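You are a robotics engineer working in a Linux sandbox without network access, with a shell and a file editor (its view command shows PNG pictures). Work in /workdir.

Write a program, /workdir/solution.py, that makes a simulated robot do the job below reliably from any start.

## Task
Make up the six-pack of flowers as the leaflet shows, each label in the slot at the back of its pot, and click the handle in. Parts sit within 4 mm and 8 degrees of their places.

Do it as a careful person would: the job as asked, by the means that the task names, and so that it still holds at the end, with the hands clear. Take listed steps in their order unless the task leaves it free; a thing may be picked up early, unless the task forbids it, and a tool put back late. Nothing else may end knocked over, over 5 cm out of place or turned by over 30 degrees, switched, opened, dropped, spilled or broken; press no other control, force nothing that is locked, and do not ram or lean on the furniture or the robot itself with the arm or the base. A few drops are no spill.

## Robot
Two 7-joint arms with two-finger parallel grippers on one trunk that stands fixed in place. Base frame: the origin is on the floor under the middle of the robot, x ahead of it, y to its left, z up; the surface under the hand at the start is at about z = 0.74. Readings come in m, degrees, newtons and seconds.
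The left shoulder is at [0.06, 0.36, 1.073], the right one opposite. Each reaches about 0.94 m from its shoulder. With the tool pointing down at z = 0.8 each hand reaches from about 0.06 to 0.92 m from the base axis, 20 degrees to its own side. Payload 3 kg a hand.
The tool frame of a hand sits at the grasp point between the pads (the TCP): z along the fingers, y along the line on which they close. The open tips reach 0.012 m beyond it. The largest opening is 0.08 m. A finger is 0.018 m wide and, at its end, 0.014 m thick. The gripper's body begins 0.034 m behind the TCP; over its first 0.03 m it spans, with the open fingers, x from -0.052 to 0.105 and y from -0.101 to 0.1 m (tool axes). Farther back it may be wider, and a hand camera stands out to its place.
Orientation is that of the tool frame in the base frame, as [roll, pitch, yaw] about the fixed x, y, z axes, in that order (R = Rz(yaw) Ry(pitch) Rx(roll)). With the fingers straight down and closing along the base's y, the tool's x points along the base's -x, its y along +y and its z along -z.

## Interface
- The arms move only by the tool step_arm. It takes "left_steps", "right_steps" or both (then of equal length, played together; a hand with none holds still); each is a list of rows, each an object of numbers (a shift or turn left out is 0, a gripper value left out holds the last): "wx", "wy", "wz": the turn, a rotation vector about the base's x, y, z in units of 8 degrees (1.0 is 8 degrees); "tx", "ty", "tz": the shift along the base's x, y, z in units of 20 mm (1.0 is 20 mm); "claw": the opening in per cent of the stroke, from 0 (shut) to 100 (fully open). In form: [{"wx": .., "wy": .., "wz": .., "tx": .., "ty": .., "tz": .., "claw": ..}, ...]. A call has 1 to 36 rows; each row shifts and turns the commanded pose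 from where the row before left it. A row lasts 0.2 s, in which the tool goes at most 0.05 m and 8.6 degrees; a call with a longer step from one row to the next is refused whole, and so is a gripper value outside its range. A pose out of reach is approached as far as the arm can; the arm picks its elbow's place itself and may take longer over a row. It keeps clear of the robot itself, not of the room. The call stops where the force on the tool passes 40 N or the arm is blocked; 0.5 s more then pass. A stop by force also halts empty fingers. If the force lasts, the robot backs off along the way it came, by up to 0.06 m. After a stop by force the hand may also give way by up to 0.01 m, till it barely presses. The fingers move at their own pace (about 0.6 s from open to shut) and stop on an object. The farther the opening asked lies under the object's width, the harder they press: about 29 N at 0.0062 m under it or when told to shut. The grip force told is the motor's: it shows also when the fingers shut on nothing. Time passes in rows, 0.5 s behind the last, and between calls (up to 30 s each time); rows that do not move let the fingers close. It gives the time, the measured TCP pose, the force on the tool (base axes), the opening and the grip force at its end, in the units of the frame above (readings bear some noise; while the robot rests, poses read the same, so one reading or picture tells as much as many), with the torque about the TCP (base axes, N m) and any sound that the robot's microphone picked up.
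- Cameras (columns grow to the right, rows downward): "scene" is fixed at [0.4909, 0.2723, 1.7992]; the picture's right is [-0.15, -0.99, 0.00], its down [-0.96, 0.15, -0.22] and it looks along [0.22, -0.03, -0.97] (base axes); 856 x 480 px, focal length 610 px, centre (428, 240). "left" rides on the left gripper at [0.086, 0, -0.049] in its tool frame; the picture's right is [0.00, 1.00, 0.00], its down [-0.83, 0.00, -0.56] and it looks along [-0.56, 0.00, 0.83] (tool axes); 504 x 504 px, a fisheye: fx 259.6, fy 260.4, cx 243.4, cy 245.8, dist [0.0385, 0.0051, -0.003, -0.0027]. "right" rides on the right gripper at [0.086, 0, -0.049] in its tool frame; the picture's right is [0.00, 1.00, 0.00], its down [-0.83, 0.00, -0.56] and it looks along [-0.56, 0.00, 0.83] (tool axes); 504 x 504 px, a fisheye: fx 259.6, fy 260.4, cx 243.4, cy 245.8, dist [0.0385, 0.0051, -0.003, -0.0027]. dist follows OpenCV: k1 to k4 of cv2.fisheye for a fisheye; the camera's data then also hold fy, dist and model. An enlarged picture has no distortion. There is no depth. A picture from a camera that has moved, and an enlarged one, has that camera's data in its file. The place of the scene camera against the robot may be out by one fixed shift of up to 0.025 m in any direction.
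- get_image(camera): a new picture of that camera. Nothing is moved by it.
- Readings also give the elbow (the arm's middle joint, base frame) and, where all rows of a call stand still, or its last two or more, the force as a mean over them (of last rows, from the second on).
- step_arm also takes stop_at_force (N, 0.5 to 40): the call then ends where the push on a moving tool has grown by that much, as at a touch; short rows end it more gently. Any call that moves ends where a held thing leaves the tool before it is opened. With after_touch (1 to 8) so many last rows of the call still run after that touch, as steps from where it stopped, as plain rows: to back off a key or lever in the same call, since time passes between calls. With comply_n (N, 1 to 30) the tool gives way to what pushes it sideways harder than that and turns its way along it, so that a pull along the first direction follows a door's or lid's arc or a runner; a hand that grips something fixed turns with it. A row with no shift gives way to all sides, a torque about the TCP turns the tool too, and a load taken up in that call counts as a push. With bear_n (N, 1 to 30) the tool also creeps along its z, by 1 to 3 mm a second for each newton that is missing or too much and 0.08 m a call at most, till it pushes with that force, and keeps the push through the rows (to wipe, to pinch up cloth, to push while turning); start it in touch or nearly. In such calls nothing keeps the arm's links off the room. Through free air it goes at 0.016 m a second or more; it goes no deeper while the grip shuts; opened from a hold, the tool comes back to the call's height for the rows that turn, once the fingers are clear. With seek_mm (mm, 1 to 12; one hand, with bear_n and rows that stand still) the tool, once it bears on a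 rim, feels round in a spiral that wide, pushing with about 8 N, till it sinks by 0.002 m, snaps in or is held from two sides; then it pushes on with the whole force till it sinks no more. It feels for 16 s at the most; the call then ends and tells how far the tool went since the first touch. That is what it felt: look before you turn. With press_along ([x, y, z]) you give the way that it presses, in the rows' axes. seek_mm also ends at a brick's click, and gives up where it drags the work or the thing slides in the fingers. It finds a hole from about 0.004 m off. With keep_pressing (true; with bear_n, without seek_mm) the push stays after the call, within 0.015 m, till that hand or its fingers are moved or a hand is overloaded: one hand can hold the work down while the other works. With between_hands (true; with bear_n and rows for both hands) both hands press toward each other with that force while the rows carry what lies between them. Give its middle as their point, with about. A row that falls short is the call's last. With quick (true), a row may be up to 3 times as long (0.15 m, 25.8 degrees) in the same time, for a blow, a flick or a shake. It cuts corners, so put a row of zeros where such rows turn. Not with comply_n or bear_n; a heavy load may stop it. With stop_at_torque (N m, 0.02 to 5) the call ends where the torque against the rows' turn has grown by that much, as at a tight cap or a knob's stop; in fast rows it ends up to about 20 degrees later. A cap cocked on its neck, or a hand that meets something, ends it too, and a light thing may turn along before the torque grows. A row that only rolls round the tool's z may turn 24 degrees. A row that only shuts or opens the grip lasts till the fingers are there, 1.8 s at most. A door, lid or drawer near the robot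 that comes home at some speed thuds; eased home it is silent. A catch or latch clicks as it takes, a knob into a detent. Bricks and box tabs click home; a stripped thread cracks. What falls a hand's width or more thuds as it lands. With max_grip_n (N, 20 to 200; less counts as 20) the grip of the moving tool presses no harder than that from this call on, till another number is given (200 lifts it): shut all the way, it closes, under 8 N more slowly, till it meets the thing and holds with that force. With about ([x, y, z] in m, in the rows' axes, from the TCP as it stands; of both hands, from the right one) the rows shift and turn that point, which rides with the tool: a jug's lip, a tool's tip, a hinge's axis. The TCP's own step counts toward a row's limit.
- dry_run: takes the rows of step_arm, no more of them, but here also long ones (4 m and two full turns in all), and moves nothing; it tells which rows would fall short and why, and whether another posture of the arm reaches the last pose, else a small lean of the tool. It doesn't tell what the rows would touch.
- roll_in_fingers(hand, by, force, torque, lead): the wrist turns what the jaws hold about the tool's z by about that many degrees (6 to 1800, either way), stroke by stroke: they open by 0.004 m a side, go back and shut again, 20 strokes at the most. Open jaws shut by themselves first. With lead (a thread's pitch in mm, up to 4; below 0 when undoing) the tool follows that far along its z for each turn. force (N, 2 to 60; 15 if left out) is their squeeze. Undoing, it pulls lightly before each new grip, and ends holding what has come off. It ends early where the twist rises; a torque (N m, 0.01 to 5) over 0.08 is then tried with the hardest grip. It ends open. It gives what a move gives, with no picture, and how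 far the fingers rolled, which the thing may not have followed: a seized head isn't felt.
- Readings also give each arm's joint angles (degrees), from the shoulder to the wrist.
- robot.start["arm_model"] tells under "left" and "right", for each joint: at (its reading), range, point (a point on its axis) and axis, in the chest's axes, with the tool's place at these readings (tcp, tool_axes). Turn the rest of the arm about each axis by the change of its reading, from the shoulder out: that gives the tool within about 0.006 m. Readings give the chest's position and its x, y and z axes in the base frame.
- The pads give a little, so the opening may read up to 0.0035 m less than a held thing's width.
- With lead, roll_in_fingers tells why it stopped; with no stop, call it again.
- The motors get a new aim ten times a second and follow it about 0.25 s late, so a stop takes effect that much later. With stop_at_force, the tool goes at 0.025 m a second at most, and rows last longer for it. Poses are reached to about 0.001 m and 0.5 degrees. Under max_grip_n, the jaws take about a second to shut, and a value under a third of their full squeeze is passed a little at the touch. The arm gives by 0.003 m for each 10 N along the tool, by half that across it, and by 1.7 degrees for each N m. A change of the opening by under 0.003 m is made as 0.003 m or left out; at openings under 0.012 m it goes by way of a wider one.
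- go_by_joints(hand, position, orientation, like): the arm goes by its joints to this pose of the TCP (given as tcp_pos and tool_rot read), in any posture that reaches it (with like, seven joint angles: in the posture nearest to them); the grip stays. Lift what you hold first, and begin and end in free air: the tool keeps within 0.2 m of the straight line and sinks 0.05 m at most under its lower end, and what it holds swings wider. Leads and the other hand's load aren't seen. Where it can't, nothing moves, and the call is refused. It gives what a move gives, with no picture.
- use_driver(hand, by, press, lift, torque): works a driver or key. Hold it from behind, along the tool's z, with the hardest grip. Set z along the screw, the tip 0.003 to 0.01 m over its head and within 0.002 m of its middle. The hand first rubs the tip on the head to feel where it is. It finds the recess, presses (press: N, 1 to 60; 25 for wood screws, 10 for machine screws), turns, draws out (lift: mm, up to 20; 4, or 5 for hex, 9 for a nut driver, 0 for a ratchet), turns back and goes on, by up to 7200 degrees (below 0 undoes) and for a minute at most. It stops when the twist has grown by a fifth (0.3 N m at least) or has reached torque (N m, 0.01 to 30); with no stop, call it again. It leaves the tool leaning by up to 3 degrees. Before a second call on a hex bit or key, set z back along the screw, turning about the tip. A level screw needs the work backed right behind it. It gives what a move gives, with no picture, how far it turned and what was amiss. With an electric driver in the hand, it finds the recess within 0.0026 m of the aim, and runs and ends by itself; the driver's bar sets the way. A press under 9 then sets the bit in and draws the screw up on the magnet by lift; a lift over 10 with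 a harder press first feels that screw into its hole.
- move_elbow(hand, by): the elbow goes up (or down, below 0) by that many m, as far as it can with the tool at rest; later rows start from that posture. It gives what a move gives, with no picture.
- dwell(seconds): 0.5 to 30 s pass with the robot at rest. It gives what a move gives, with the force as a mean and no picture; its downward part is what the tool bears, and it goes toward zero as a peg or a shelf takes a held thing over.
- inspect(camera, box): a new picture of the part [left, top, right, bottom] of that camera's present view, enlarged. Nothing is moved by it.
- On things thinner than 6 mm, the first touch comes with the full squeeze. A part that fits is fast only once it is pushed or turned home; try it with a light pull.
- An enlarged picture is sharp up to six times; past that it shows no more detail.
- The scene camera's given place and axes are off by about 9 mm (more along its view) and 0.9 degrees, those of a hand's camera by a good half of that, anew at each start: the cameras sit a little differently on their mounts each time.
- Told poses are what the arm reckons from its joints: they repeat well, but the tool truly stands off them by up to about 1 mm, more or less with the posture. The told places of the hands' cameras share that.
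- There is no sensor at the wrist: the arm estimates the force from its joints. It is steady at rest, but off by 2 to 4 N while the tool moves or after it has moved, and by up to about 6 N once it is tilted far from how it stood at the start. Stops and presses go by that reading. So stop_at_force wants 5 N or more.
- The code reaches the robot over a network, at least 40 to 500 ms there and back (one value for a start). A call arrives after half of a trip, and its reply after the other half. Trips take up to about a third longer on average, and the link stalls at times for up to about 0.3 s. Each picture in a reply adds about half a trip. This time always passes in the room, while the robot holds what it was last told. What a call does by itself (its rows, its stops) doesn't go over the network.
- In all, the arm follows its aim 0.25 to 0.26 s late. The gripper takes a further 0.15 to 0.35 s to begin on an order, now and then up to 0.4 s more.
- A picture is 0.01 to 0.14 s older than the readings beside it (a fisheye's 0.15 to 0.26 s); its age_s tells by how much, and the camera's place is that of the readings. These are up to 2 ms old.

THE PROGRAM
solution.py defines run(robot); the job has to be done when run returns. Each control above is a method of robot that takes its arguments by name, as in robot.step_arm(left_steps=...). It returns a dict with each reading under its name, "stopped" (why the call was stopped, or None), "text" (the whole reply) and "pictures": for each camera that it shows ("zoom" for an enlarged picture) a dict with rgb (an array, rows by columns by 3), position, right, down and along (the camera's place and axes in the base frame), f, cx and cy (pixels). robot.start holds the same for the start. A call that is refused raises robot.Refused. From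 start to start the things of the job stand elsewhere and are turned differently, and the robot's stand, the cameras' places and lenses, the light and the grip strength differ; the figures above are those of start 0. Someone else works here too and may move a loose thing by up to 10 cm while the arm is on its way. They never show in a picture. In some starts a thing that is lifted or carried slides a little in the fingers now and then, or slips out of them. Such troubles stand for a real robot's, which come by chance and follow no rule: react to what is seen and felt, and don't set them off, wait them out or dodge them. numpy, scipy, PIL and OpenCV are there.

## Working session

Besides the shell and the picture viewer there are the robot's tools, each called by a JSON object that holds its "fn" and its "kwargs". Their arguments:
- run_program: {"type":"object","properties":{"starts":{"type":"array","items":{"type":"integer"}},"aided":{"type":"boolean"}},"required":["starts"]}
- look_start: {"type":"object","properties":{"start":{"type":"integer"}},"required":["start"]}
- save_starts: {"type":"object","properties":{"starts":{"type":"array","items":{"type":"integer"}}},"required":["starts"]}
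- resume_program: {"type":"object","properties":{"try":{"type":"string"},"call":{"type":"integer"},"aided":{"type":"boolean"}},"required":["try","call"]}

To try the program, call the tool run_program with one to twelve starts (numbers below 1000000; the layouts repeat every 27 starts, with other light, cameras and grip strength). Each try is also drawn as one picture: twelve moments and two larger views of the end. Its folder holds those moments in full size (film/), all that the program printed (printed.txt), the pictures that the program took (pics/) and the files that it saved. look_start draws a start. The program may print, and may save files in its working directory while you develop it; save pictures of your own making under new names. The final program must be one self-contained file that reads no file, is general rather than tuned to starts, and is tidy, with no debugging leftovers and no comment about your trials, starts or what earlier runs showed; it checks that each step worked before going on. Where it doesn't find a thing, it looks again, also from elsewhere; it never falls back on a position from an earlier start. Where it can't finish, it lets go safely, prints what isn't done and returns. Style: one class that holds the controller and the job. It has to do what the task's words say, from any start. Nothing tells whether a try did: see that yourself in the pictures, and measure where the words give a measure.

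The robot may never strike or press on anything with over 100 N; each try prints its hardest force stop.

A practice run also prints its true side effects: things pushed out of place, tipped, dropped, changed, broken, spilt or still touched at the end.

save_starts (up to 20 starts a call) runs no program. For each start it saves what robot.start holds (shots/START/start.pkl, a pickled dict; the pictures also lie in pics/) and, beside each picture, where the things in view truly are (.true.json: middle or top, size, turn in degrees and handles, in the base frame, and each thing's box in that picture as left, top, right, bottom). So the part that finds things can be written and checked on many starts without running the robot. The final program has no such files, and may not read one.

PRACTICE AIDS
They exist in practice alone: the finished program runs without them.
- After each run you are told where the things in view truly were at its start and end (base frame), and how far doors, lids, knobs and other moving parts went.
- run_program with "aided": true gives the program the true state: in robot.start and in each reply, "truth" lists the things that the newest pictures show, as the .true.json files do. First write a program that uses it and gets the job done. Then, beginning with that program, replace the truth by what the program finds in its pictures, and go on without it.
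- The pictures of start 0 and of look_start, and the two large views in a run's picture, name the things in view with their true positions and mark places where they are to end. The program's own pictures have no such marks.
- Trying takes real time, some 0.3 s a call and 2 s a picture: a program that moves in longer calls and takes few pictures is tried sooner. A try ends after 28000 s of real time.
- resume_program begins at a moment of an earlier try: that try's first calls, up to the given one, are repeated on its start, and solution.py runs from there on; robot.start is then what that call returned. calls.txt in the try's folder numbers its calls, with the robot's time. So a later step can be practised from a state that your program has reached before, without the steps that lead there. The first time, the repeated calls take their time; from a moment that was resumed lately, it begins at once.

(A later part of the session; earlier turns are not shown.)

```bash
cd /workdir && cat src/f_look.py
```

```text
    # Looking

    @staticmethod
    def camera_pose(picture):
        axes = np.column_stack([picture["right"], picture["down"], picture["along"]])
        return frame(picture["position"], Rotation.from_matrix(axes).as_matrix())

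    def look(self, hand, points, detail=2.5):
        """An enlarged picture of some points by a hand's camera, of at most so many pixels a millimetre."""
        lens = self.lens[hand]
        local = carry(inv(self.tool(hand) @ self.mount[hand] @ self.fix[hand]), points)
        rays = local[:, :2] / np.maximum(local[:, 2:], 0.6 * norm(local, axis=1, keepdims=True))
        matrix = np.array([[lens["f"], 0, lens["cx"]], [0, lens["fy"], lens["cy"]], [0, 0, 1]])
        pixels = cv2.fisheye.distortPoints(rays[None], matrix, np.array(lens["dist"], float))[0]
        size = np.array(lens["rgb"].shape[1::-1])
        box = np.r_[np.clip(pixels.min(0) - 3, 0, size - 20), np.clip(pixels.max(0) + 3, 20, size)]
        picture = self.robot.inspect(camera=hand, box=box.tolist())["pictures"]["zoom"]
        scale = min(1.0, detail / MM * norm(local.mean(0)) / picture["f"])
        image = cv2.resize(picture["rgb"].astype(np.float32), None, fx=scale, fy=scale, interpolation=cv2.INTER_AREA)
        image = cv2.GaussianBlur(image, (0, 0), 0.8)
        poses = {**self.at, **{name: self.load(side) for side, (name, _) in self.held.items()}}
        bodies = {name: (pose, BODIES[kind_of(name)]) for name, pose in poses.items()}
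        bodies[hand] = self.tool(hand), np.delete(hand_body(self.width(hand)), CAMERA_BOX, 0)
        bodies[OTHER[hand]] = self.tool(OTHER[hand]), hand_body(self.width(OTHER[hand]))
        if hand not in self.white:
            self.white[hand] = table_white(image)
        told = self.camera_pose(picture)
        return {"hand": hand, "told": told, "pose": told @ self.fix[hand], "f": scale * picture["f"], "image": image,
                "centre": scale * np.array([picture["cx"], picture["cy"]]) - 0.5, "white": self.white[hand], "bodies": bodies}

    def stance(self, hand, target, distance, axes):
        """The pose of a tool with given axes whose camera points at a target from a distance."""
        camera = frame(rotation=axes) @ self.mount[hand]
        return reachable(hand, frame(target - distance * camera[:3, 2] - camera[:3, 3], axes))

    def view_from(self, hand, target, radius, distance, spin=180, lean=30, detail=2.5):
        self.travel(hand, self.stance(hand, target, distance, hand_axes(spin, lean)), 0.97)
        return self.look(hand, ring(target, radius), detail)

    def edges_of(self, name):
        """For fit: the edges of a part that a view shows."""
        own = {"carrier": ["deck"] * ("deck" in self.done), "deck": ["carrier", "empty deck"], "handle": ["handle stand"],
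               "block": ["block labels"] + [colour + " label" for colour in self.slots], "slot": [name.split()[0]], "label": [name.split()[0]]}.get(kind_of(name), []) + [name]

        def shape(view, pose):
            edges = EDGES[kind_of(name)](view, pose)
            if name == "carrier" and "deck" in self.done:
                edges = np.vstack([edges, placed(flat(0, 0, DECK_SEAT), DECK_HOLES)])
            points = carry(pose, edges[:, :3])
            others = [body for other, body in view["bodies"].items() if other not in own]
            edges = edges[inside(view, project(view, points)) & ~hidden(view, points, others)]
            return edges if len(edges) >= 10 else edges[:0]
        return shape

    def fits(self, views, name, guesses, slack, pivot=np.eye(4), reaches=REACHES):
        """The fits of a part to some views from some first guesses, the best first; slack is about a pivot on the part."""
        edges, held, fits = self.edges_of(name), name in dict(self.held.values()), []

        def shape(view, pose):
            return placed(inv(pivot), edges(view, pose @ inv(pivot)))

        for guess in guesses:
            pose, share = fit(views, shape, guess @ pivot, slack, reaches)
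            fits.append((pose @ inv(pivot), share * (held or coloured_like(views[0], name, pose @ inv(pivot)))))
        return sorted(fits, key=lambda found: -found[1])

    def match(self, views, name, guesses, slack, pivot=np.eye(4), least=LEAST_SHARE, reaches=REACHES):
        """The pose of a part's best fit, or None if too few of its edges are met."""
        pose, share = self.fits(views, name, guesses, slack, pivot, reaches)[0]
        return self.fits(views, name, [pose], slack, pivot, (3, 2))[0][0] if share >= least[kind_of(name)] else None

    def sight(self, view, name, radius):
        """A part that stands within a radius of where it is taken to be, or None; notes its pose."""
        edges, slack = (POT_RIM, LEVEL) if name in HOLES else SCANS[name][::2]
        known = self.at[name]
        if name in HOLES and fallen(known):
            guesses = [known] + [shifted(known, by) for by in ring((0, 0, 0), radius / 2, 8)]
            return known if near(known, self.match([view], name, guesses, LEVEL, inv(known) @ frame(known[:3, 3])), 0.007, 9) else None
        guesses = scan(view, edges, known[:3, 3], radius, heading(known) + np.arange(-9, 10, 3), 0.001, 1)
        return self.note(name, self.match([view], name, [known] + guesses, slack))

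    def note(self, name, pose):
        """Notes where a part was seen, and with it what it carries."""
        if pose is not None:
            if name == "carrier":
                pose = flat(*pose[:2, 3], TABLE, heading(pose))
                self.at.update({part: pose @ inv(self.at[name]) @ self.at[part] for part in self.done})
            if name in HOLES and not fallen(pose):
                sunk = min(gap(pose, self.seat(hole)) for hole in HOLES) < 0.012
                pose = flat(*pose[:2, 3], TABLE + POT_SEAT * sunk, heading(pose))
            if name == "block":
                self.at.update({colour + " label": pose @ slot for colour, slot in self.slots.items()})
                if "block labels" in self.at or name not in self.at:
                    self.at["block labels"] = pose
            if name == "handle":
                self.at["handle stand"] = pose
            self.at[name] = pose
        return pose

    def find_carrier(self, view, centre, radius):
        """The carrier in a picture of a camera whose own place isn't yet known well."""
        guesses = [guess for lift in (-0.01, 0, 0.01)
                   for guess in scan(view, CARRIER, np.r_[centre[:2], TABLE + lift], radius, YAWS, keep=2)]
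        return self.match([view], "carrier", guesses, (0.01, 0.01, 0.01, 0.04, 0.04, 0.05), least=SURE_SHARE)

    def views_round(self, hand, target, radius, distance, detail, missing):
        return [without(self.view_from(hand, target, radius, distance, spin * SIDE[hand], lean, detail), missing)
                for spin, lean in ((0, 0), (-90, 0), (180, 30))]

    def match_tumbled(self, views, name, guesses, pivot, least):
        """The best fit of a part that may lie any way, or None; the better fits are shaken and fitted again.

        A pose in which most of the part would be hidden counts for less.
        """
        def in_sight(pose):
            counts = [(len(self.edges_of(name)(view, pose)), len(EDGES[kind_of(name)](view, pose))) for view in views]
            return min(np.divide(*np.sum(counts, axis=0)) / 0.6, 1)

        for keep, reaches in ((15, WIDE_REACHES), (6, REACHES), (1, REACHES)):
            best = [(pose, share * in_sight(pose)) for pose, share in self.fits(views, name, guesses, TUMBLED, pivot, reaches)[:60]]
            best = sorted(best, key=lambda found: -found[1])[:keep]
            guesses = [pose @ pivot @ nudge(self.chance.normal(0, (0.005,) * 3 + (0.12,) * 3) * (k > 0)) @ inv(pivot)
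                       for pose, _ in best for k in range(120 // keep)]
        return best[0][0] if best[0][1] >= least else None

    def find_fallen(self, view, missing, centre, radius):
        """A pot that lies or leans within a radius of a centre, or None: a black patch, seen again from three sides."""
        front = min(x for x, _ in self.ground) - 0.04
        blackness, spot = black_patch([without(view, missing)], centre, radius, 0.03, front)
        if blackness < 0.62:
            return None
        views = self.views_round(view["hand"], spot, 0.11, 0.28, 1.0, missing)
        patches = [black_patch(views, spot, 0.07, height, front) for height in np.arange(0.025, 0.1, 0.005)]
        guesses = [flat(*patches[0][1][:2], TABLE, yaw) @ LYING for yaw in range(0, 360, 15)]
        pot = self.match(views, "any pot", guesses, LEVEL, inv(LYING), {"pot": 0.72}, WIDE_REACHES)
        if pot is not None:
            return pot
        middle = max(patches, key=lambda patch: patch[0])[1]
        guesses = [frame(middle + 0.012 * (k % 3 - 1) * UP, axes) @ inv(POT_MIDDLE)
                   for k, axes in enumerate(Rotation.random(300, self.chance).as_matrix())]
        return self.match_tumbled(views, "any pot", guesses, POT_MIDDLE, 0.58)

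    def spot_stray(self, views, name, centre, radius):
        """A part that lies or leans within a radius of a centre, or None."""
        kind, yaws = kind_of(name), np.arange(0, 360, 8 if kind_of(name) == "label" else 4)
        guesses = [guess @ FLAT[kind] for view, lift in product(views, LIFTS[kind])
                   for guess in scan(view, flat_outline(name), centre + lift * UP, radius, yaws, 0.002 if kind == "label" else 0.004, 4)]
        if kind == "label":
            slots = [self.at["block"] @ slot for slot in BLOCK_SLOTS] + [self.at[name.split()[0]] @ SLOT @ flat(0, 0, -SLOT_DEPTH)]
            guesses += [guess @ frame((0, 0, 0.055), turn("y", -45)) @ flat(0, 0, -0.055) for guess in guesses]
            guesses += [slot @ frame((0, 0, z), turn("x", lean)) for slot, z, lean in product(slots, (0, 0.008), (-22, 0, 22))]
        if kind == "handle":
            guesses += [guess for view in views for guess in scan(view, HANDLE_TOP, centre, radius, YAWS, 0.004)]
        return self.match_tumbled(views, name, guesses, inv(FLAT[kind]), STRAY_SHARE[kind])

    def find_stray(self, name):
        """Looks for a part that has slipped out of the hand, where it was lost and round about, and notes its pose."""
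        kind = kind_of(name)
        last, size = (self.at.pop(name) @ inv(FLAT[kind]))[:2, 3], 0.04 if kind == "label" else 0.12
        for offset in ((0, 0), (0.05, 0), (0, -0.14), (0, 0.14), (-0.1, 0), (0.12, 0)):
            centre = np.r_[last + offset, TABLE]
            hand = "left" if centre[1] > -0.1 else "right"
            pose = self.spot_stray(self.views_round(hand, centre, 0.1 + size, 0.25 + size, 1.6, []), name, centre, 0.11)
            if pose is not None and kind == "label":
                views = self.views_round(hand, carry(pose, (0, 0, 0.035)), 0.05, 0.19, 3, [])
                pose = self.match_tumbled(views, name, [pose], inv(FLAT[kind]), STRAY_SHARE[kind])
            if pose is not None:
                # Either face may lie on top.
                over = frame((0, 0, 0.004), turn("x", 180)) if kind == "deck" else HALF_TURN
                self.at[name] = pose if (pose @ inv(FLAT[kind]))[2, 2] > 0 else pose @ over
                return
        raise RuntimeError(f"the {name} slipped out of the hand and was not found again")

    def calibrate(self, hand, stances):
        """Works out how a hand's camera sits on its mount, from pictures of the carrier in several stances."""
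        sightings = []
        for spin, lean in stances:
            centre = self.at["carrier"][:3, 3]
            view = self.view_from(hand, centre + SOCKET_TOP * UP, 0.16, 0.3, spin, lean)
            seen = self.find_carrier(view, centre, 0.04)
            if seen is None:
                return False
            sightings.append((view["told"], inv(seen) @ view["pose"]))
        known = self.at["carrier"]

        def misses(values):
            rows = [values[:6] / 0.007, values[6:] / ((1, 1, 1) if hand == "left" else (0.0005, 0.0005, 0.002))]
            for told, camera in sightings:
                error = inv(told @ nudge(values[:6])) @ carrier(values) @ camera
                rows += [error[:3, 3] / 0.0006, rotvec(error[:3, :3]) / 0.12]
            return np.concatenate(rows)

        def carrier(values):
            return flat(*known[:2, 3] + values[6:8], TABLE, heading(known) + np.degrees(values[8]))

        result = least_squares(misses, np.zeros(9), x_scale=0.01)
        if abs(result.fun[9:]).max() > 6:
            return False
        self.fix[hand] = nudge(result.x[:6])
        if hand == "left":
            self.at["carrier"] = carrier(result.x)
        return True

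    def find_pots(self, view, centre, radius):
        """The pots that stand within a radius of a centre, by their flowers' colours."""
        guesses = scan(view, POT_RIM, np.r_[centre[:2], TABLE], radius, np.arange(-45, 45, 6), keep=14)
        fits = [fit([view], self.edges_of("any pot"), guess, LEVEL) for guess in guesses]
        found, carrier = {}, carry(self.at["carrier"], SKINS["carrier"])
        for pose, share in sorted(fits, key=lambda found: found[1]):
            colour = flower_on(view, pose) if share > SURE_SHARE["pot"] else None
            if colour is None or (gap(self.at.get(colour, pose), pose) > 0.3 and share < 0.6):
                continue
            if (clearances(pose, BODIES["pot"][:1] * 0.7, carrier) > 0).all() or min(gap(pose, self.seat(hole)) for hole in HOLES) < 0.008:
                facing = heading(self.at.get(colour, np.eye(4)))
                found[colour] = pose @ flat(0, 0, 0, 90 * round((facing - heading(pose)) / 90))
        return found

    def note_parts(self, view, names, centre, radius):
        """Finds parts within a radius of a centre and notes where they are; returns the names of those not found."""
        view = without(view, names)
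        found = self.find_pots(view, centre, radius) if set(names) & set(HOLES) else {}
        for name in set(names) & set(SCANS):
            edges, lift, slack = SCANS[name]
            guesses = scan(view, edges, np.r_[centre[:2], TABLE + lift], radius, YAWS, keep=5)
            found[name] = self.match([view], name, guesses, slack, least=SURE_SHARE)
        missing = [name for name in names if self.note(name, found.get(name)) is None]
        while lost := set(missing) & set(HOLES) & set(self.at):
            view["bodies"].update({name: (self.at[name], BODIES[kind_of(name)]) for name in names if name not in missing})
            if (pot := self.find_fallen(view, missing, centre, radius)) is None:
                break
            colour = min(lost, key=lambda name: gap(self.at[name], pot))
            self.note(colour, pot)
            missing.remove(colour)
        return missing

    def search(self, names, centre):
        """Looks for parts round a centre, where they last were, then all over the table; returns the first view."""
        stances = [(None, 180, 30), (None, 160, 25), (None, -90, 0), (None, 180, 30)]
        stances += [(y, 180, 30) for y in sorted((-0.3, -0.1, 0.1, 0.3, 0.5), key=lambda y: abs(y - centre[1]))]
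        views = []
        for y, spin, lean in stances:
            if y is not None:
                centre = 0.74, y
            elif views and names[0] in self.at:
                centre = self.at[names[0]][:2, 3]
            hand = "left" if centre[1] > 0.04 else "right"
            hand, distance = OTHER[hand] if hand in self.held else hand, 0.36 if views else 0.46
            views.append(self.view_from(hand, np.r_[centre[:2], TABLE], 0.65 * distance, distance, spin * SIDE[hand], lean))
            names = self.note_parts(views[-1], names, centre, 0.56 * distance)
            if not names:
                return views[0]
        raise RuntimeError("not found: " + ", ".join(names))

    def turn_of_pot(self, view, colour):
        """Turns a pot's noted pose by quarters till its slot is where the picture shows it; tells if it was seen."""
        for quarter in QUARTERS:
            pot = self.at[colour] @ flat(0, 0, 0, quarter)
            if near(pot @ SLOT, self.match([view], colour + " slot", [pot @ SLOT], SLOT_SLACK), 0.003, 6):
                self.at[colour] = pot
                return True
        return False
```

```bash
cd /workdir && cat src/g_job.py
```

```text
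    # The job

    def attempt(self, step):
        """Tells whether a step worked; what slips out of a hand meanwhile is taken to be on the table under it."""
        try:
            return step()
        except InterruptedError as slip:
            name = self.held[slip.args[0]][0]
            self.release(slip.args[0], 0.07)
            self.at[name] = flat(*self.at[name][:2, 3], TABLE, heading(self.at[name]))
            self.stray.add(name)
            return False

    def persist(self, name, step, tries=9):
        """Repeats a step till a part is in its place."""
        if not any(self.attempt(step) for _ in range(tries)):
            raise RuntimeError(f"the {name} could not be put in its place")
        self.done.append(name)

    def get_bearings(self):
        """Finds the carrier, calibrates both cameras on it, and finds the parts and the free ground."""
        for y, spin in ((0.3, 180), (0.2, 170), (0.4, -170), (0.1, 180)):
            centre = np.array([0.74, y, TABLE])
            self.at.pop("carrier", None)
            seen = self.find_carrier(self.view_from("left", centre, 0.3, 0.46, spin), centre, 0.2)
            if self.note("carrier", seen) is not None and self.calibrate("left", ((spin, 30), (-90, 0), (0, 0))):
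                break
        else:
            raise RuntimeError("the carrier was not found")
        views = [self.search(["deck", "handle"], self.at["carrier"][:2, 3] + (0, 0.25))]
        centre = np.r_[self.at["carrier"][:2, 3] - (0, 0.28), TABLE]
        self.view_from("right", centre, 0.3, 0.46)
        if not self.calibrate("right", ((180, 30), (90, 0), (30, 0))):
            self.search(["carrier"], self.at["carrier"][:2, 3])
            if not self.calibrate("right", ((170, 25), (100, 0), (40, 0))):
                raise RuntimeError("the right camera could not be calibrated")
        views.append(self.search(["block", *HOLES], centre))
        hull = cv2.convexHull(self.obstacles("handle", "handle stand")[:, :2].astype(np.float32))
        back = np.mean(sorted(self.at[colour][0, 3] for colour in HOLES)[3:])
        self.ground = [(x, y) for x in np.arange(back, hull[:, 0, 0].min() + 0.025, -0.03) for y in centre[1] + np.arange(-0.2, 0.53, 0.04)
                       if cv2.pointPolygonTest(hull, (x, y), True) > 0.02 or any(bare(view, (x, y, TABLE)) for view in views)]

    def check_load(self, hand, views, slack=IN_PADS, rolls=(0,)):
        """Measures how the thing in a hand lies there, also if it has slid or swung; tells whether it was seen."""
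        (name, grip), tool = self.held[hand], self.tool(hand)
        small = [frame(rotation=turn("xy", (roll, swing))) for roll in rolls for swing in rolls]
        large = [frame((x * MM, 0, z * MM), turn("y", swing)) for swing in range(-15, 16, 3) for x in (0, -4, 4) for z in (0, 5)]
        for slides, least in ((small, SURE_SHARE), (small + large, LEAST_SHARE)):
            seen = self.match(views, name, [tool @ slide @ grip for slide in slides], slack, inv(grip), least)
            if seen is not None:
                self.held[hand] = name, inv(tool) @ seen
                for view in views:
                    view["bodies"][name] = seen, BODIES[kind_of(name)]
                return True
        return False

    def check_carrier(self, hand):
        """Makes sure where the carrier is; tells whether it is still about where it was."""
        known = self.at["carrier"]
        view = self.look(hand, carry(known, CARRIER[:, :3] * 1.1))
        if self.note("carrier", self.match([view], "carrier", [known], LEVEL, least=SURE_SHARE)) is None:
            self.search(["carrier"], known[:2, 3])
            return False
        return near(known, self.at["carrier"], 0.004, 2)

    def line_up(self, measure, hover, ends, play, skew):
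        """Brings the left hand's load over its place, till a picture shows its ends within some play of that.

        Returns the place as last measured, or None where it or the load isn't seen. A small skew is left alone.
        """
        for attempt in range(8):
            place = measure()
            if place is None:
                return None
            goal, load = shifted(place, hover * UP), self.load("left")
            if attempt and (abs(carry(inv(goal) @ load, ends) - ends) < play).all():
                break
            over = self.tool_for("left", frame(goal[:3, 3], load[:3, :3]) if near(goal, load, 1, skew) else goal)
            self.move("left", shifted(over, 0.006 * UP), over, pace=0.006)
        return place

    # Parts that have slipped out of the hand

    def regain(self, name, grips):
        """Takes a step toward holding a stray part in the left hand by one of some grips; tells whether it is now held."""
        self.find_stray(name)
        self.check_carrier(self.working)
        return self.plan_regain(name, grips)()

    def take_stray(self, name, pose, hand, grip, width=None):
        grasp, self.at[name] = pose @ grip, pose
        opening = (width or GRIP_WIDTHS[kind_of(name)]) + (0.016 if name == "deck" else 0.008 if width else 0.012)
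        self.travel(hand, reachable(hand, backed(grasp, 0.04)), opening=opening)
        if not self.grasp(hand, name, grasp, 20 if width and kind_of(name) == "label" else 200, width, 0.004, 0.011 if name == "deck" else 0.005):
            return False
        self.move(hand, reachable(hand, above(self.tool(hand), 0.04)), pace=0.01)
        return True

    def lay_stray(self, name, hand, grip, width, bed):
        if self.take_stray(name, self.at[name], hand, grip, width):
            self.travel(hand, self.tool_for(hand, shifted(bed, 0.03 * UP)))
            self.move(hand, self.tool_for(hand, bed), stop_at_force=6)
            self.release(hand, width + 0.008)
        return False

    def drag_label(self, name, hand, press, path):
        lying = self.at[name] @ inv(FLAT["label"])
        spot = flat(*lying[:3, 3], heading(lying))
        self.travel(hand, shifted(spot @ press, 0.03 * UP), opening=0)
        self.move(hand, shifted(spot @ press, -0.008 * UP), stop_at_force=5)
        spot[2, 3] += self.tool(hand)[2, 3] - (spot @ press)[2, 3] - 0.0015
        if abs(spot[2, 3] - lying[2, 3]) < 0.012:
            self.move(hand, *(spot @ pose @ press for pose in path), pace=0.008, stop_at_force=18)
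            self.at[name] = self.tool(hand) @ inv(press) @ FLAT["label"]
        self.rise(hand, 0.04, opening=0.05)
        return False

    def pass_stray(self, name, pinch, width, grips):
        """The right hand pinches a part and holds it out, and the left takes it over."""
        if not self.take_stray(name, self.at[name], "right", pinch, width):
            return False
        pose, turned = self.meeting(name, grips)
        self.travel("right", self.tool_for("right", pose))
        self.at[name] = self.load("right") @ inv(pose) @ turned
        grasp = self.at[name] @ grips[0]
        self.cross("left", backed(grasp, 0.05), 0.95, opening=GRIP_WIDTHS[kind_of(name)] + 0.02)
        taken, self.working = self.grasp("left", name, grasp, 200), "left"
        self.taken_from["left"] = self.taken_from["right"]
        if not taken:
            self.park("left")
            self.working = "right"
            self.put_back("right")
            return False
        del self.held["right"]
        self.claw("right", width + 0.02)
        self.move("right", backed(self.tool("right"), 0.06), pace=0.02)
        self.park("right")
        return True

    def put_back(self, hand):
        """Sets the thing in a hand down where it was taken."""
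        back = self.tool_for(hand, self.taken_from[hand])
        self.travel(hand, reachable(hand, shifted(back, 0.04 * UP)))
        self.move(hand, back, pace=0.005, stop_at_force=6)
        self.release(hand, self.width(hand) + 0.01)

    # The deck

    def take_deck(self):
        if "deck" in self.stray:
            return self.regain("deck", [DECK_GRIP])
        self.travel("left", reachable("left", shifted(self.at["deck"] @ DECK_GRIP, 0.1 * UP)), opening=0.045)
        deck = self.sight(self.look("left", carry(self.at["deck"], DECK[:, :3] * 1.1)), "deck", 0.015)
        if deck is not None:
            self.move("left", shifted(deck @ DECK_GRIP, 0.03 * UP))
            if self.grasp("left", "deck", deck @ DECK_GRIP, 200):
                self.at.setdefault("empty deck", deck)
                return True
        self.search(["deck"], self.at["deck"][:2, 3])
        return False

    def aim_deck(self, slack=STEADY):
        """Measures the held deck and the carrier in one picture; returns the deck's seat, or None."""
        view = self.look("left", carry(self.load("left"), np.c_[oblong(0.075, 0.06, 0, 0.072), np.zeros(4)]), 4)
        if not self.check_load("left", [view]):
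            return None
        carrier = self.note("carrier", self.match([view], "carrier", [self.at["carrier"]], slack))
        return None if carrier is None else carrier @ flat(0, 0, DECK_SEAT)

    def lay_deck(self):
        if "left" not in self.held and not self.take_deck():
            return False
        self.travel("left", self.tool_for("left", self.at["carrier"] @ flat(0, 0, DECK_SEAT + 0.07)), 0.86)
        seat = self.aim_deck(LEVEL)
        if seat is not None:
            self.move("left", self.tool_for("left", shifted(seat, 0.016 * UP)), stop_at_force=8)
            seat = self.line_up(self.aim_deck, 0.01, DECK_CORNERS, (0.0006, 0.0006, 0.002), 0.15)
        if seat is None:
            self.search(["carrier"], self.at["carrier"][:2, 3])
            return False
        self.rise("left", seat[2, 3] + 0.0005 - self.load("left")[2, 3], pace=0.004, stop_at_force=7)
        seat = self.aim_deck()
        if seat is None or carry(inv(seat) @ self.load("left"), DECK_CORNERS)[:, 2].max() > 0.004:
            return False
        self.release("left", 0.04)
        self.rise("left", 0.12)
        view = self.look("left", carry(seat, DECK[:, :3] * 1.25))
        return near(seat, self.note("deck", self.match([view], "deck", [seat], FREE)), 0.004, 2)

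    # The pots

    def look_at_pot(self, hand, colour):
        return self.look(hand, ring(carry(self.at[colour], (0, 0, 0.042)), 0.06), 1.3 if fallen(self.at[colour]) else 2.5)

    def check_pot(self, hand, colour):
        """Sees whether a pot is where it is taken to be, and which way its slot faces, from other sides if need be."""
        view = self.look_at_pot(hand, colour)
        if self.sight(view, colour, 0.012) is None:
            return False
        if fallen(self.at[colour]):
            return True
        if flower_on(view, self.at[colour]) not in (colour, None):
            return False
        for spin in (-90, 90, 0):
            if self.turn_of_pot(view, colour):
                break
            view = self.view_from(hand, carry(self.at[colour], SLOT[:3, 3]), 0.06, 0.22, spin, 0)
        return True

    def take_pot(self, colour, hand, place):
        _, _, grip, _ = self.best_carry(colour, hand, [(place, 0)])
        if grip is None:
            return False
        self.travel(hand, reachable(hand, above(self.at[colour] @ grip, 0.07)), opening=0.07)
        if not self.check_pot(hand, colour):
            return False
        _, _, grip, hold = self.best_carry(colour, hand, [(place, 0)])
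        if grip is None:
            return False
        grasp, points = self.at[colour] @ grip, self.obstacles(colour)
        opening = max(np.minimum(span(grip) + np.array([0.016, 0.01, 0.005]), 0.08),
                      key=lambda width: min(clearances(grasp, hand_body(width), points).min(), 0.003))
        if not near(grasp, self.tool(hand), 0.1, 12):
            self.travel(hand, reachable(hand, above(grasp, 0.07)))
        if not self.move(hand, above(grasp, 0.035), opening=opening, stop_at_force=6):
            return False
        known = self.at[colour]
        if not near(known, self.sight(self.look_at_pot(hand, colour), colour, 0.004), 0.003, 4):
            return False
        if not self.grasp(hand, colour, grasp, 20, leeway=0.004 if place is None else 0.017):
            return False
        self.held[hand] = colour, self.held[hand][1] @ grip @ inv(hold)
        if fallen(known):
            self.move(hand, above(grasp, 0.03), pace=0.01)
        return True

    def put_pot(self, colour, hand, place):
        """Sets the pot in a hand down at a place, or in its hole for None; tells whether it was then seen there."""
        for _ in range(4):
            goal = self.seat(colour) if place is None else place
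            self.travel(hand, reachable(hand, self.tool_for(hand, shifted(goal, 0.06 * UP))))
            if not fallen(goal):
                self.check_load(hand, [self.look(hand, carry(self.load(hand), ring((0, 0, 0.056), 0.04)))])
            if place is None and not self.check_carrier(hand):
                continue
            goal = self.seat(colour) if place is None else place
            self.move(hand, self.tool_for(hand, shifted(goal, 0.035 * UP)))
            self.move(hand, self.tool_for(hand, shifted(goal, -0.008 * UP)), stop_at_force=6)
            if self.load(hand)[2, 3] < goal[2, 3] + (0.005 if place is None else 0.02):
                break
        else:
            raise RuntimeError(f"the {colour} pot does not go down")
        self.release(hand, max(self.width(hand) + 0.006, 0.058))
        self.move(hand, reachable(hand, above(self.tool(hand), 0.07)), pace=0.02)
        self.at[colour] = goal
        if not near(goal, self.sight(self.look_at_pot(hand, colour), colour, 0.012), 0.004 if place is None else 0.01, 8):
            return False
        if place is None:
            self.at[colour] = goal
            self.done.append(colour)
        return True

    def move_pot(self, colour, hand, place):
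        return self.take_pot(colour, hand, place) and self.put_pot(colour, hand, place)

    def push_pot(self, hand, start, end):
        """Pushes a fallen pot along with shut fingertips; returns False, as the pot then has to be found anew."""
        self.travel(hand, reachable(hand, above(start, 0.07)), opening=0)
        if self.move(hand, start, stop_at_force=6):
            self.move(hand, end, stop_at_force=8)
        self.move(hand, reachable(hand, above(self.tool(hand), 0.07)), pace=0.02, opening=0.07)
        return False

    def set_pots(self):
        plan, dead_ends = None, 0
        for _ in range(60):
            loose = [colour for colour in HOLES if colour not in self.done]
            lying = [colour for colour in loose if fallen(self.at[colour])]
            if not loose:
                return
            if not plan:
                plan = next(filter(None, map(self.plan_recovery, lying)), None) if lying else self.plan_pots()
            dead_ends += not plan
            if dead_ends > 2:
                break
            if not plan or not self.attempt(plan.pop(0)):
                plan = None
                self.search(loose, np.mean([self.at[colour][:2, 3] for colour in loose], axis=0))
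        raise RuntimeError("no way was found to set the remaining pots")

    # The labels

    def read_labels(self):
        """Finds the block and notes which label stands in which of its slots."""
        for spin in (0, 180, -30, -150):
            view = self.view_from("left", self.at["block"][:3, 3] + 0.04 * UP, 0.12, 0.25, spin, 0)
            block = self.sight(view, "block", 0.015)
            if block is None:
                self.search(["block"], self.at["block"][:2, 3])
                continue
            self.slots.update({colour: slot for slot in BLOCK_SLOTS if (colour := commonest_colour(view, carry(block @ slot, HEAD_FACE)))})
            if len(self.slots) == len(HOLES):
                del self.at["block labels"]
                self.note("block", block)
                return
        raise RuntimeError("not all labels were found in the block")

    def take_label(self, colour):
        name = colour + " label"

        def reach(grip, end):
            return max(0.99, stretch("left", shifted(end @ grip, 0.02 * UP)))

        if name in self.stray:
            grips = sorted(LABEL_GRIPS, key=lambda grip: reach(grip, self.at[colour] @ SLOT))
            return self.regain(name, [grip for grip in grips if reach(grip, self.at[colour] @ SLOT) < 1])
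        grip = min(LABEL_GRIPS, key=lambda grip: max(reach(grip, self.at[name]), reach(grip, self.at[colour] @ SLOT)))
        self.travel("left", shifted(self.at[name] @ grip, 0.03 * UP), opening=0.018)
        if self.sight(self.look("left", carry(self.at["block"], BLOCK * 1.1)), "block", 0.01) is not None:
            self.move("left", shifted(self.at[name] @ grip, 0.018 * UP))
            if self.grasp("left", name, self.at[name] @ grip, 200):
                del self.slots[colour]
                self.rise("left", 0.03, pace=0.01)
                return True
        self.search(["block"], self.at["block"][:2, 3])
        return False

    def aim_label(self, colour):
        """Measures the held label and its slot in one picture; returns the slot's pose, or None."""
        name, slot = colour + " label", self.at[colour] @ SLOT
        view = self.look("left", ring(slot[:3, 3] + 0.012 * UP, 0.034), 8)
        label = self.match([view], name, [self.load("left") @ flat(x * MM, 0, 0) for x in (-1, 0, 1)], HELD_LABEL)
        if label is None:
            return None
        self.held["left"], view["bodies"][name] = (name, inv(self.tool("left")) @ label), (label, BODIES["label"])
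        guesses = [slot @ flat(x * MM, y * MM, 0) for x in (-2, 0, 2) for y in (-2, 0, 2)]
        seen = self.match([view], colour + " slot", guesses, SLOT_SLACK)
        if seen is None:
            return None
        slot = flat(*seen[:2, 3], slot[2, 3], heading(seen))
        self.at[colour] = slot @ inv(SLOT)
        return slot

    def set_label(self, colour):
        if "left" not in self.held and not self.take_label(colour):
            return False
        self.travel("left", self.tool_for("left", shifted(self.at[colour] @ SLOT, 0.012 * UP)))
        for _ in range(4):
            slot = self.line_up(lambda: self.aim_label(colour), 0.003, np.zeros((1, 3)), (0.0006, 0.002, 0.002), 2.5)
            if slot is None:
                self.travel("left", shifted(self.tool("left"), 0.08 * UP))
                self.check_carrier("left")
                return False
            depth = self.load("left")[2, 3] - slot[2, 3] + 0.0075
            if self.rise("left", -depth, pace=0.004, stop_at_force=6) and self.load("left")[2, 3] < slot[2, 3] - 0.005:
                self.release("left", 0.008)
                self.rise("left", 0.03, pace=0.01)
                return self.settle_label(colour)
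            self.rise("left", 0.01, pace=0.005)
        return False

    def settle_label(self, colour):
        """Sees whether a label has slid to the bottom of its slot, and taps it down if not."""
        name, seat = colour + " label", shifted(self.at[colour] @ SLOT, -SLOT_DEPTH * UP)
        for spin in (180, 0, -150, -30):
            view = self.view_from("left", seat[:3, 3] + 0.045 * UP, 0.05, 0.2, spin, 0, 5)
            guesses = [seat @ frame((0, 0, z * MM), turn("x", lean)) for z in (0, 4, 8, 12, 16) for lean in (-3, 0, 3)]
            label = self.match([view], name, guesses, SET_LABEL)
            if label is None:
                continue
            self.at[name] = label
            if near(seat, label, 0.004, 8):
                return True
            tap = seat @ frame((0.007, 0, 0.083), hand_axes(-90))
            self.travel("left", shifted(tap, 0.025 * UP), opening=0)
            self.move("left", tap, pace=0.004, stop_at_force=6)
        raise RuntimeError(f"the {name} was not seen in its slot")

    # The handle

    def take_handle(self):
        if "handle" in self.stray:
            return self.regain("handle", [HANDLE_GRIP])
        self.travel("left", reachable("left", shifted(self.at["handle"] @ HANDLE_GRIP, 0.08 * UP)), 0.97, opening=0.045)
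        handle = self.sight(self.look("left", carry(self.at["handle"], np.vstack(HANDLE_PARTS) * 1.1)), "handle", 0.015)
        if handle is not None:
            self.move("left", shifted(handle @ HANDLE_GRIP, 0.03 * UP))
            if self.grasp("left", "handle", handle @ HANDLE_GRIP, 200):
                self.rise("left", 0.035, pace=0.01)
                return True
        self.search(["handle"], self.at["handle"][:2, 3])
        return False

    def aim_handle(self):
        """Measures the held handle and the carrier from above and from the side; returns the sockets' top, or None."""
        views = [self.look("left", ring(carry(self.at["carrier"], (0, y, 0.045)), 0.05), 2) for y in (0.11, -0.105)]
        carrier = self.note("carrier", self.match(views, "carrier", [self.at["carrier"]], LEVEL))
        if carrier is None:
            return None
        side = self.look("right", carry(carrier, [(x, y, z) for x, y in oblong(0.08, 0.14) for z in (0, 0.21)]), 2)
        seen = self.match([side], "carrier", [carrier], LEVEL)
        if seen is not None:
            side["pose"] = carrier @ inv(seen) @ side["pose"]
        found = self.check_load("left", [side] + views, HELD_HANDLE, (0, -1.2, 1.2))
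        return carrier @ flat(0, 0, SOCKET_TOP) if found else None

    def fit_handle(self):
        if "left" not in self.held and not self.take_handle():
            return False
        self.travel("left", self.tool_for("left", self.at["carrier"] @ flat(0, 0, SOCKET_TOP + 0.015)), 1.0)
        facing = heading(self.at["carrier"]) + 65
        self.cross("right", self.stance("right", carry(self.at["carrier"], (0, -0.07, 0.08)), 0.34, hand_axes(facing, 22, facing)), 0.95)
        top = self.line_up(self.aim_handle, 0.005, HANDLE_ENDS, (0.0012, 0.0012, 0.002), 0.3)
        if top is None:
            self.search(["carrier"], self.at["carrier"][:2, 3])
            return False
        self.rise("left", TABLE - self.load("left")[2, 3], pace=0.004, stop_at_force=7)
        if self.load("left")[2, 3] > TABLE + HANDLE_SEAT + 0.008:
            return False
        for force in (15, 22, 30):
            self.play("left", [{}] * 5, bear_n=force, press_along=[0, 0, -1])
            if any(sound in self.now["text"].partition("heard:")[2] for sound in ("snap", "click")):
                self.release("left", 0.04)
                self.rise("left", 0.08, pace=0.03)
                return True
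        return False

    def work(self):
        self.get_bearings()
        self.persist("deck", self.lay_deck)
        self.set_pots()
        self.read_labels()
        for colour in HOLES:
            self.persist(colour + " label", lambda: self.set_label(colour))
        self.persist("handle", self.fit_handle)
        for hand in SIDE:
            self.park(hand)

    def give_up(self, trouble):
        """Says what isn't done, puts back what the hands hold and takes them clear."""
        parts = ["deck", *HOLES, *(colour + " label" for colour in HOLES), "handle"]
        print(f"Stopped: {trouble}. Not done:", ", ".join(name + " pot" * (name in HOLES) for name in parts if name not in self.done))
        for hand in list(self.held):
            self.put_back(hand)
        for hand in SIDE:
            self.park(hand)


def run(robot):
    job = SixPack(robot)
    try:
        job.work()
    except (RuntimeError, robot.Refused) as trouble:
        job.give_up(trouble)
```

```bash
cd /workdir && cat mk.sh dev.py mkres.py ex2.py drop.py ed.py; ls; ls -d */ | head -80
```

```text
#!/bin/sh
cd /workdir; cat src/*.py dev.py $1 > solution.py; python3 -c "import ast;ast.parse(open('solution.py').read())"

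# ---- dev harness ----
import pickle, traceback, time, functools
GIVE_UP=False; _T={}; _LOG=open('trace.txt','w'); _VIEWS=[]; _DEPTH=[0]; _CALLS=[0]
def _show(p):
    if isinstance(p,np.ndarray) and p.shape==(4,4):
        return '[%.1f %.1f %.1f|%.1f %.1f %.1f]'%(*(p[:3,3]*1000),*Rotation.from_matrix(p[:3,:3]).as_euler('xyz',degrees=True))
    if isinstance(p,functools.partial): return _show(p.args)
    if isinstance(p,dict): return 'v%d'%p['n'] if 'told' in p else '{'+' '.join(k+_show(v) for k,v in p.items())+'}'
    if isinstance(p,(list,tuple)): return '('+' '.join(map(_show,p[:8]))+')'
    if isinstance(p,np.ndarray): return np.array2string(p,precision=4,suppress_small=True) if p.size<7 else '..'
    if isinstance(p,float): return '%.4g'%p
    return str(p)
def say(*a): _LOG.write('%3d '%_CALLS[0]+' '*_DEPTH[0]+' '.join(x if isinstance(x,str) else _show(x) for x in a)+'\n'); _LOG.flush()
_fit=fit; _SH=[]
def fit(*a,**k):
    r=_fit(*a,**k); _SH.append(r[1]); return r
class _Robot:
    def __init__(s,r): s.r=r; s.start=r.start; s.Refused=r.Refused
    def __getattr__(s,n):
        def f(**k):
            _CALLS[0]+=1; old=getattr(s,'last',{}); s.last=getattr(s.r,n)(**k)
            if n in('move_elbow','go_by_joints'): h=k['hand']; say(n,h,str(s.last[h+'_joint angles']))
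            return s.last
        return f
def _wrap(name,mode):
    f=getattr(SixPack,name,None)
    if f is None: return
    def g(self,*a,**k):
        if mode=='in': say('>',name,*[x for x in a[:3] if not callable(x) and(not isinstance(x,np.ndarray) or x.shape==(4,4))]); _DEPTH[0]+=1
        _SH.clear()
        try: r=f(self,*a,**k)
        except InterruptedError:
            if name=='move': say('SLIP',self.tool(a[0]),self.width(a[0]))
            raise
        finally:
            if mode=='in': _DEPTH[0]-=1
        if mode=='in': say('<',name,r) if r is not None else None
        elif name=='look':
            r['n']=len(_VIEWS); _VIEWS.append({**{q:v for q,v in r.items() if q!='image'},'at':dict(self.at),'held':dict(self.held),'done':list(self.done),'tool':self.tool(a[0]),'shape':r['image'].shape,'joints':self.now[a[0]+'_joint angles'],'call':_CALLS[0],'truth':self.robot.last.get('truth')})
            for t in self.robot.last.get('truth') or []:
                c=np.array(t['centre']); o=_T.get(t['name'])
                if o is not None and 'leaves' not in t['name'] and norm(c-o)>.008 and not any(n.split()[0] in t['name'] for n,_ in self.held.values()): say('  TRUE',t['name'],str(t['centre']),wrap(t.get('yaw',0)+90.0),'tilt',t.get('tilt'),'was',str(o.tolist()))
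                _T[t['name']]=c
                for h,(n,p) in self.held.items():
                    if t['name']=={'deck':'pot deck','handle':'carrier handle'}.get(n,n if ' ' in n else n+' flower'):
                        L=self.load(h); e=carry(inv(self.tool(h)),[c,carry(L,(0,0,{'deck':.002,'handle':.0745,'pot':.028,'label':.035}[kind_of(n)]))])
                        say('  HELD',n,'true-believed(tool)',np.round((e[0]-e[1])*1000,1),'tilt',t.get('tilt'),'believed %.1f'%np.degrees(np.arccos(min(L[2,2],1))),'w',self.width(h))
        elif name=='match':
            if a[1]!='any pot': say('match',a[0][0],a[1],r,'%.2f'%max(_SH))
        elif name=='move':
            h=a[0]; t=self.tool(h)
            if not r:
                say('move',h,'ok' if r else 'STOP' if self.now['stopped'] else 'SHORT',t,'err',np.round((t[:3,3]-a[-1][:3,3])*1000,1),'F',np.array(self.now[h+'_force']),'w',self.width(h),(self.now['stopped'] or '')[:110].replace('the force on the tool changed by as much as was asked','touch')[15:115])
        else: say(name,*[x for x in a if isinstance(x,(str,float,int))],'->',r)
        if name=='play': pass
        return r
    setattr(SixPack,name,g)
for _n in 'look match move claw calibrate plan_pots plan_recovery plan_loosening find_fallen'.split()+globals().get('OUT',[]): _wrap(_n,'out')
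for _n in 'get_bearings line_up give_up lay_deck take_pot push_pot put_pot set_label read_labels settle_label fit_handle search'.split(): _wrap(_n,'in')
_play=SixPack.play
def _p(self,*a,**k):
    r=_play(self,*a,**k)
    for l in self.now['text'].split('\n'):
        if any(w in l.lower() for w in('sound','heard','click','thud','left the','slid','slip')): say('TEXT',l[:200])
    return r
SixPack.play=_p
def truth(s,*names,cam='scene'):
    r=s.robot.get_image(camera=cam); T={t['name']:t for t in r.get('truth',[])}
    for n in T:
        if any(k in n for k in names) and 'leaves' not in n: say('T',n,str(T[n]['centre']),wrap(T[n].get('yaw',0)+90.0),T[n].get('tilt'))
    return T
def run(robot):
    s=SixPack(_Robot(robot)); t=time.time()
    try: (globals().get('experiment') or SixPack.work)(s)
    except Exception as t:
        e=traceback.format_exc(); say('Error',repr(t)) if isinstance(t,RuntimeError) else say(e); print(e[-80:])
        if GIVE_UP: s.give_up(t)
    finally:
        say('end',s.done,s.fix,'clock',s.now['clock'])
        pickle.dump(dict(views=_VIEWS,state={k:v for k,v in s.__dict__.items() if k not in('robot','lens','now')}),open('dev.pkl','wb'))
# usage: mkres.py run experiment.py  -> solution.py that restores the state saved by that run
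import sys,pickle,base64,zlib,subprocess
D=pickle.load(open(f'/workdir/runs/{sys.argv[1]}/dev.pkl','rb')); st=D['state']
if len(sys.argv)>3:
    v=D['views'][int(sys.argv[3])]; st.update(at=v['at'],held=v['held'],done=v['done'],working=v['hand'])
    if len(sys.argv)>4: st['done']=v['done']+sys.argv[4].split(',')
blob=base64.b64encode(zlib.compress(pickle.dumps(st))).decode()
open('/tmp/res.py','w').write(open(sys.argv[2]).read()+f'''
_STATE="{blob}"
_run=run
def run(robot):
    import base64,zlib
    pics={{h:robot.get_image(camera=h)['pictures'][h] for h in SIDE}}
    r=robot.step_arm(left_steps=[{{}}]); robot.start={{**robot.start,**r,'pictures':pics}}
    init=SixPack.__init__
    def new(s,rb):
        init(s,rb); st=pickle.loads(zlib.decompress(base64.b64decode(_STATE))); st.pop('aim',0); st.pop('chance',0); s.__dict__.update(st)
    SixPack.__init__=new
    _run(robot)
''')
subprocess.run(['/workdir/mk.sh','/tmp/res.py'])
def drop_on_way(s,hand,goal,rng,height=0.92,lo=0.1):
    a=s.tool(hand); path=[a]
    for g in (raised(a,height),raised(goal,height),goal): path+=between(hand,path[-1],g,0.045)
    k=int(rng.uniform(lo,1)*(len(path)-3))
    steps=[np.r_[(b[:3,3]-a[:3,3])/0.02,rotvec(b[:3,:3]@a[:3,:3].T)/8] for a,b in zip(path,path[1:])]
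    rows=[dict(zip(("tx","ty","tz","wx","wy","wz"),st.tolist())) for st in steps][:k+3]
    rows[k]['claw']=(s.width(hand)+0.005)/0.0008; s.play(hand,rows); say('DROP',s.held[hand][0],path[k+2])
def experiment(s):
    rng=np.random.default_rng(int(s.tool('left')[0,3]*1e5)); s.read_labels()
    for c in HOLES:
        if not s.take_label(c): continue
        drop_on_way(s,'left',s.tool_for('left',shifted(s.at[c]@SLOT,0.012*UP)),rng); del s.held['left']
    for t in (s.at['carrier'][:3,3],s.at['block'][:3,3]):
        for spin,lean in ((180,30),(0,0),(-90,0)): s.view_from('left',t+.03*UP,0.19,0.3,spin,lean)
    truth(s,'label')
def experiment(s):
    rng=np.random.default_rng(int(s.tool('right')[0,3]*1e5)); dropped=set(); put=SixPack.put_pot
    def put_pot(self,colour,hand,place):
        if colour not in dropped and not fallen(self.taken_from[hand]):
            dropped.add(colour)
            goal=self.seat(colour) if place is None else place
            a=raised(self.tool(hand),0.92); b=raised(self.tool_for(hand,goal),0.92)
            path=between(hand,a,b,0.01); p=path[int(rng.random()**1.5*len(path))]
            az=rng.random()*6.283; p=frame(p[:3,3],Rotation.from_rotvec(np.radians(rng.uniform(14,26))*np.array([np.cos(az),np.sin(az),0])).as_matrix()@p[:3,:3])
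            self.move(hand,reachable(hand,a),reachable(hand,p)); say('DROP',colour,self.load(hand))
            raise InterruptedError(hand)
        return put(self,colour,hand,place)
    SixPack.put_pot=put_pot
    s.get_bearings(); s.persist("deck", s.lay_deck); s.set_pots()
class Ed:
    def __init__(s,p): s.p='/workdir/'+p; s.s=open(s.p).read()
    def rep(s,a,b):
        assert s.s.count(a)==1,(s.s.count(a),a)
        s.s=s.s.replace(a,b); open(s.p,'w').write(s.s); return s
    def cut(s,a,b,new):
        i=s.s.index(a); j=s.s.index(b,i) if b else len(s.s)
        s.s=s.s[:i]+new+s.s[j:]; open(s.p,'w').write(s.s); return s
base.py
core.py
dev.py
drop.py
ed.py
ex.py
ex1.py
ex2.py
fk.py
m1.py
meas.py
mk.sh
mkres.py
mont.py
pics
runs
sd.py
shots
sm.py
solution.py
src
src_old1
src_old2
src_old3
src_old4
src_old5
start0
t1.py
t10.py
t11.py
t12.py
t13.py
t14.py
t15.py
t16.py
t17.py
t18.py
t19.py
t2.py
t20.py
t21.py
t22.py
t23.py
t24.py
t25.py
t26.py
t27.py
t28.py
t29.py
t3.py
t30.py
t31.py
t32.py
t33.py
t34.py
t35.py
t36.py
t37.py
t4.py
t40.py
t5.py
t6.py
t7.py
t8.py
t9.py
tools.py
truths.py
v
pics/
runs/
shots/
src/
src_old1/
src_old2/
src_old3/
src_old4/
src_old5/
start0/
v/
```

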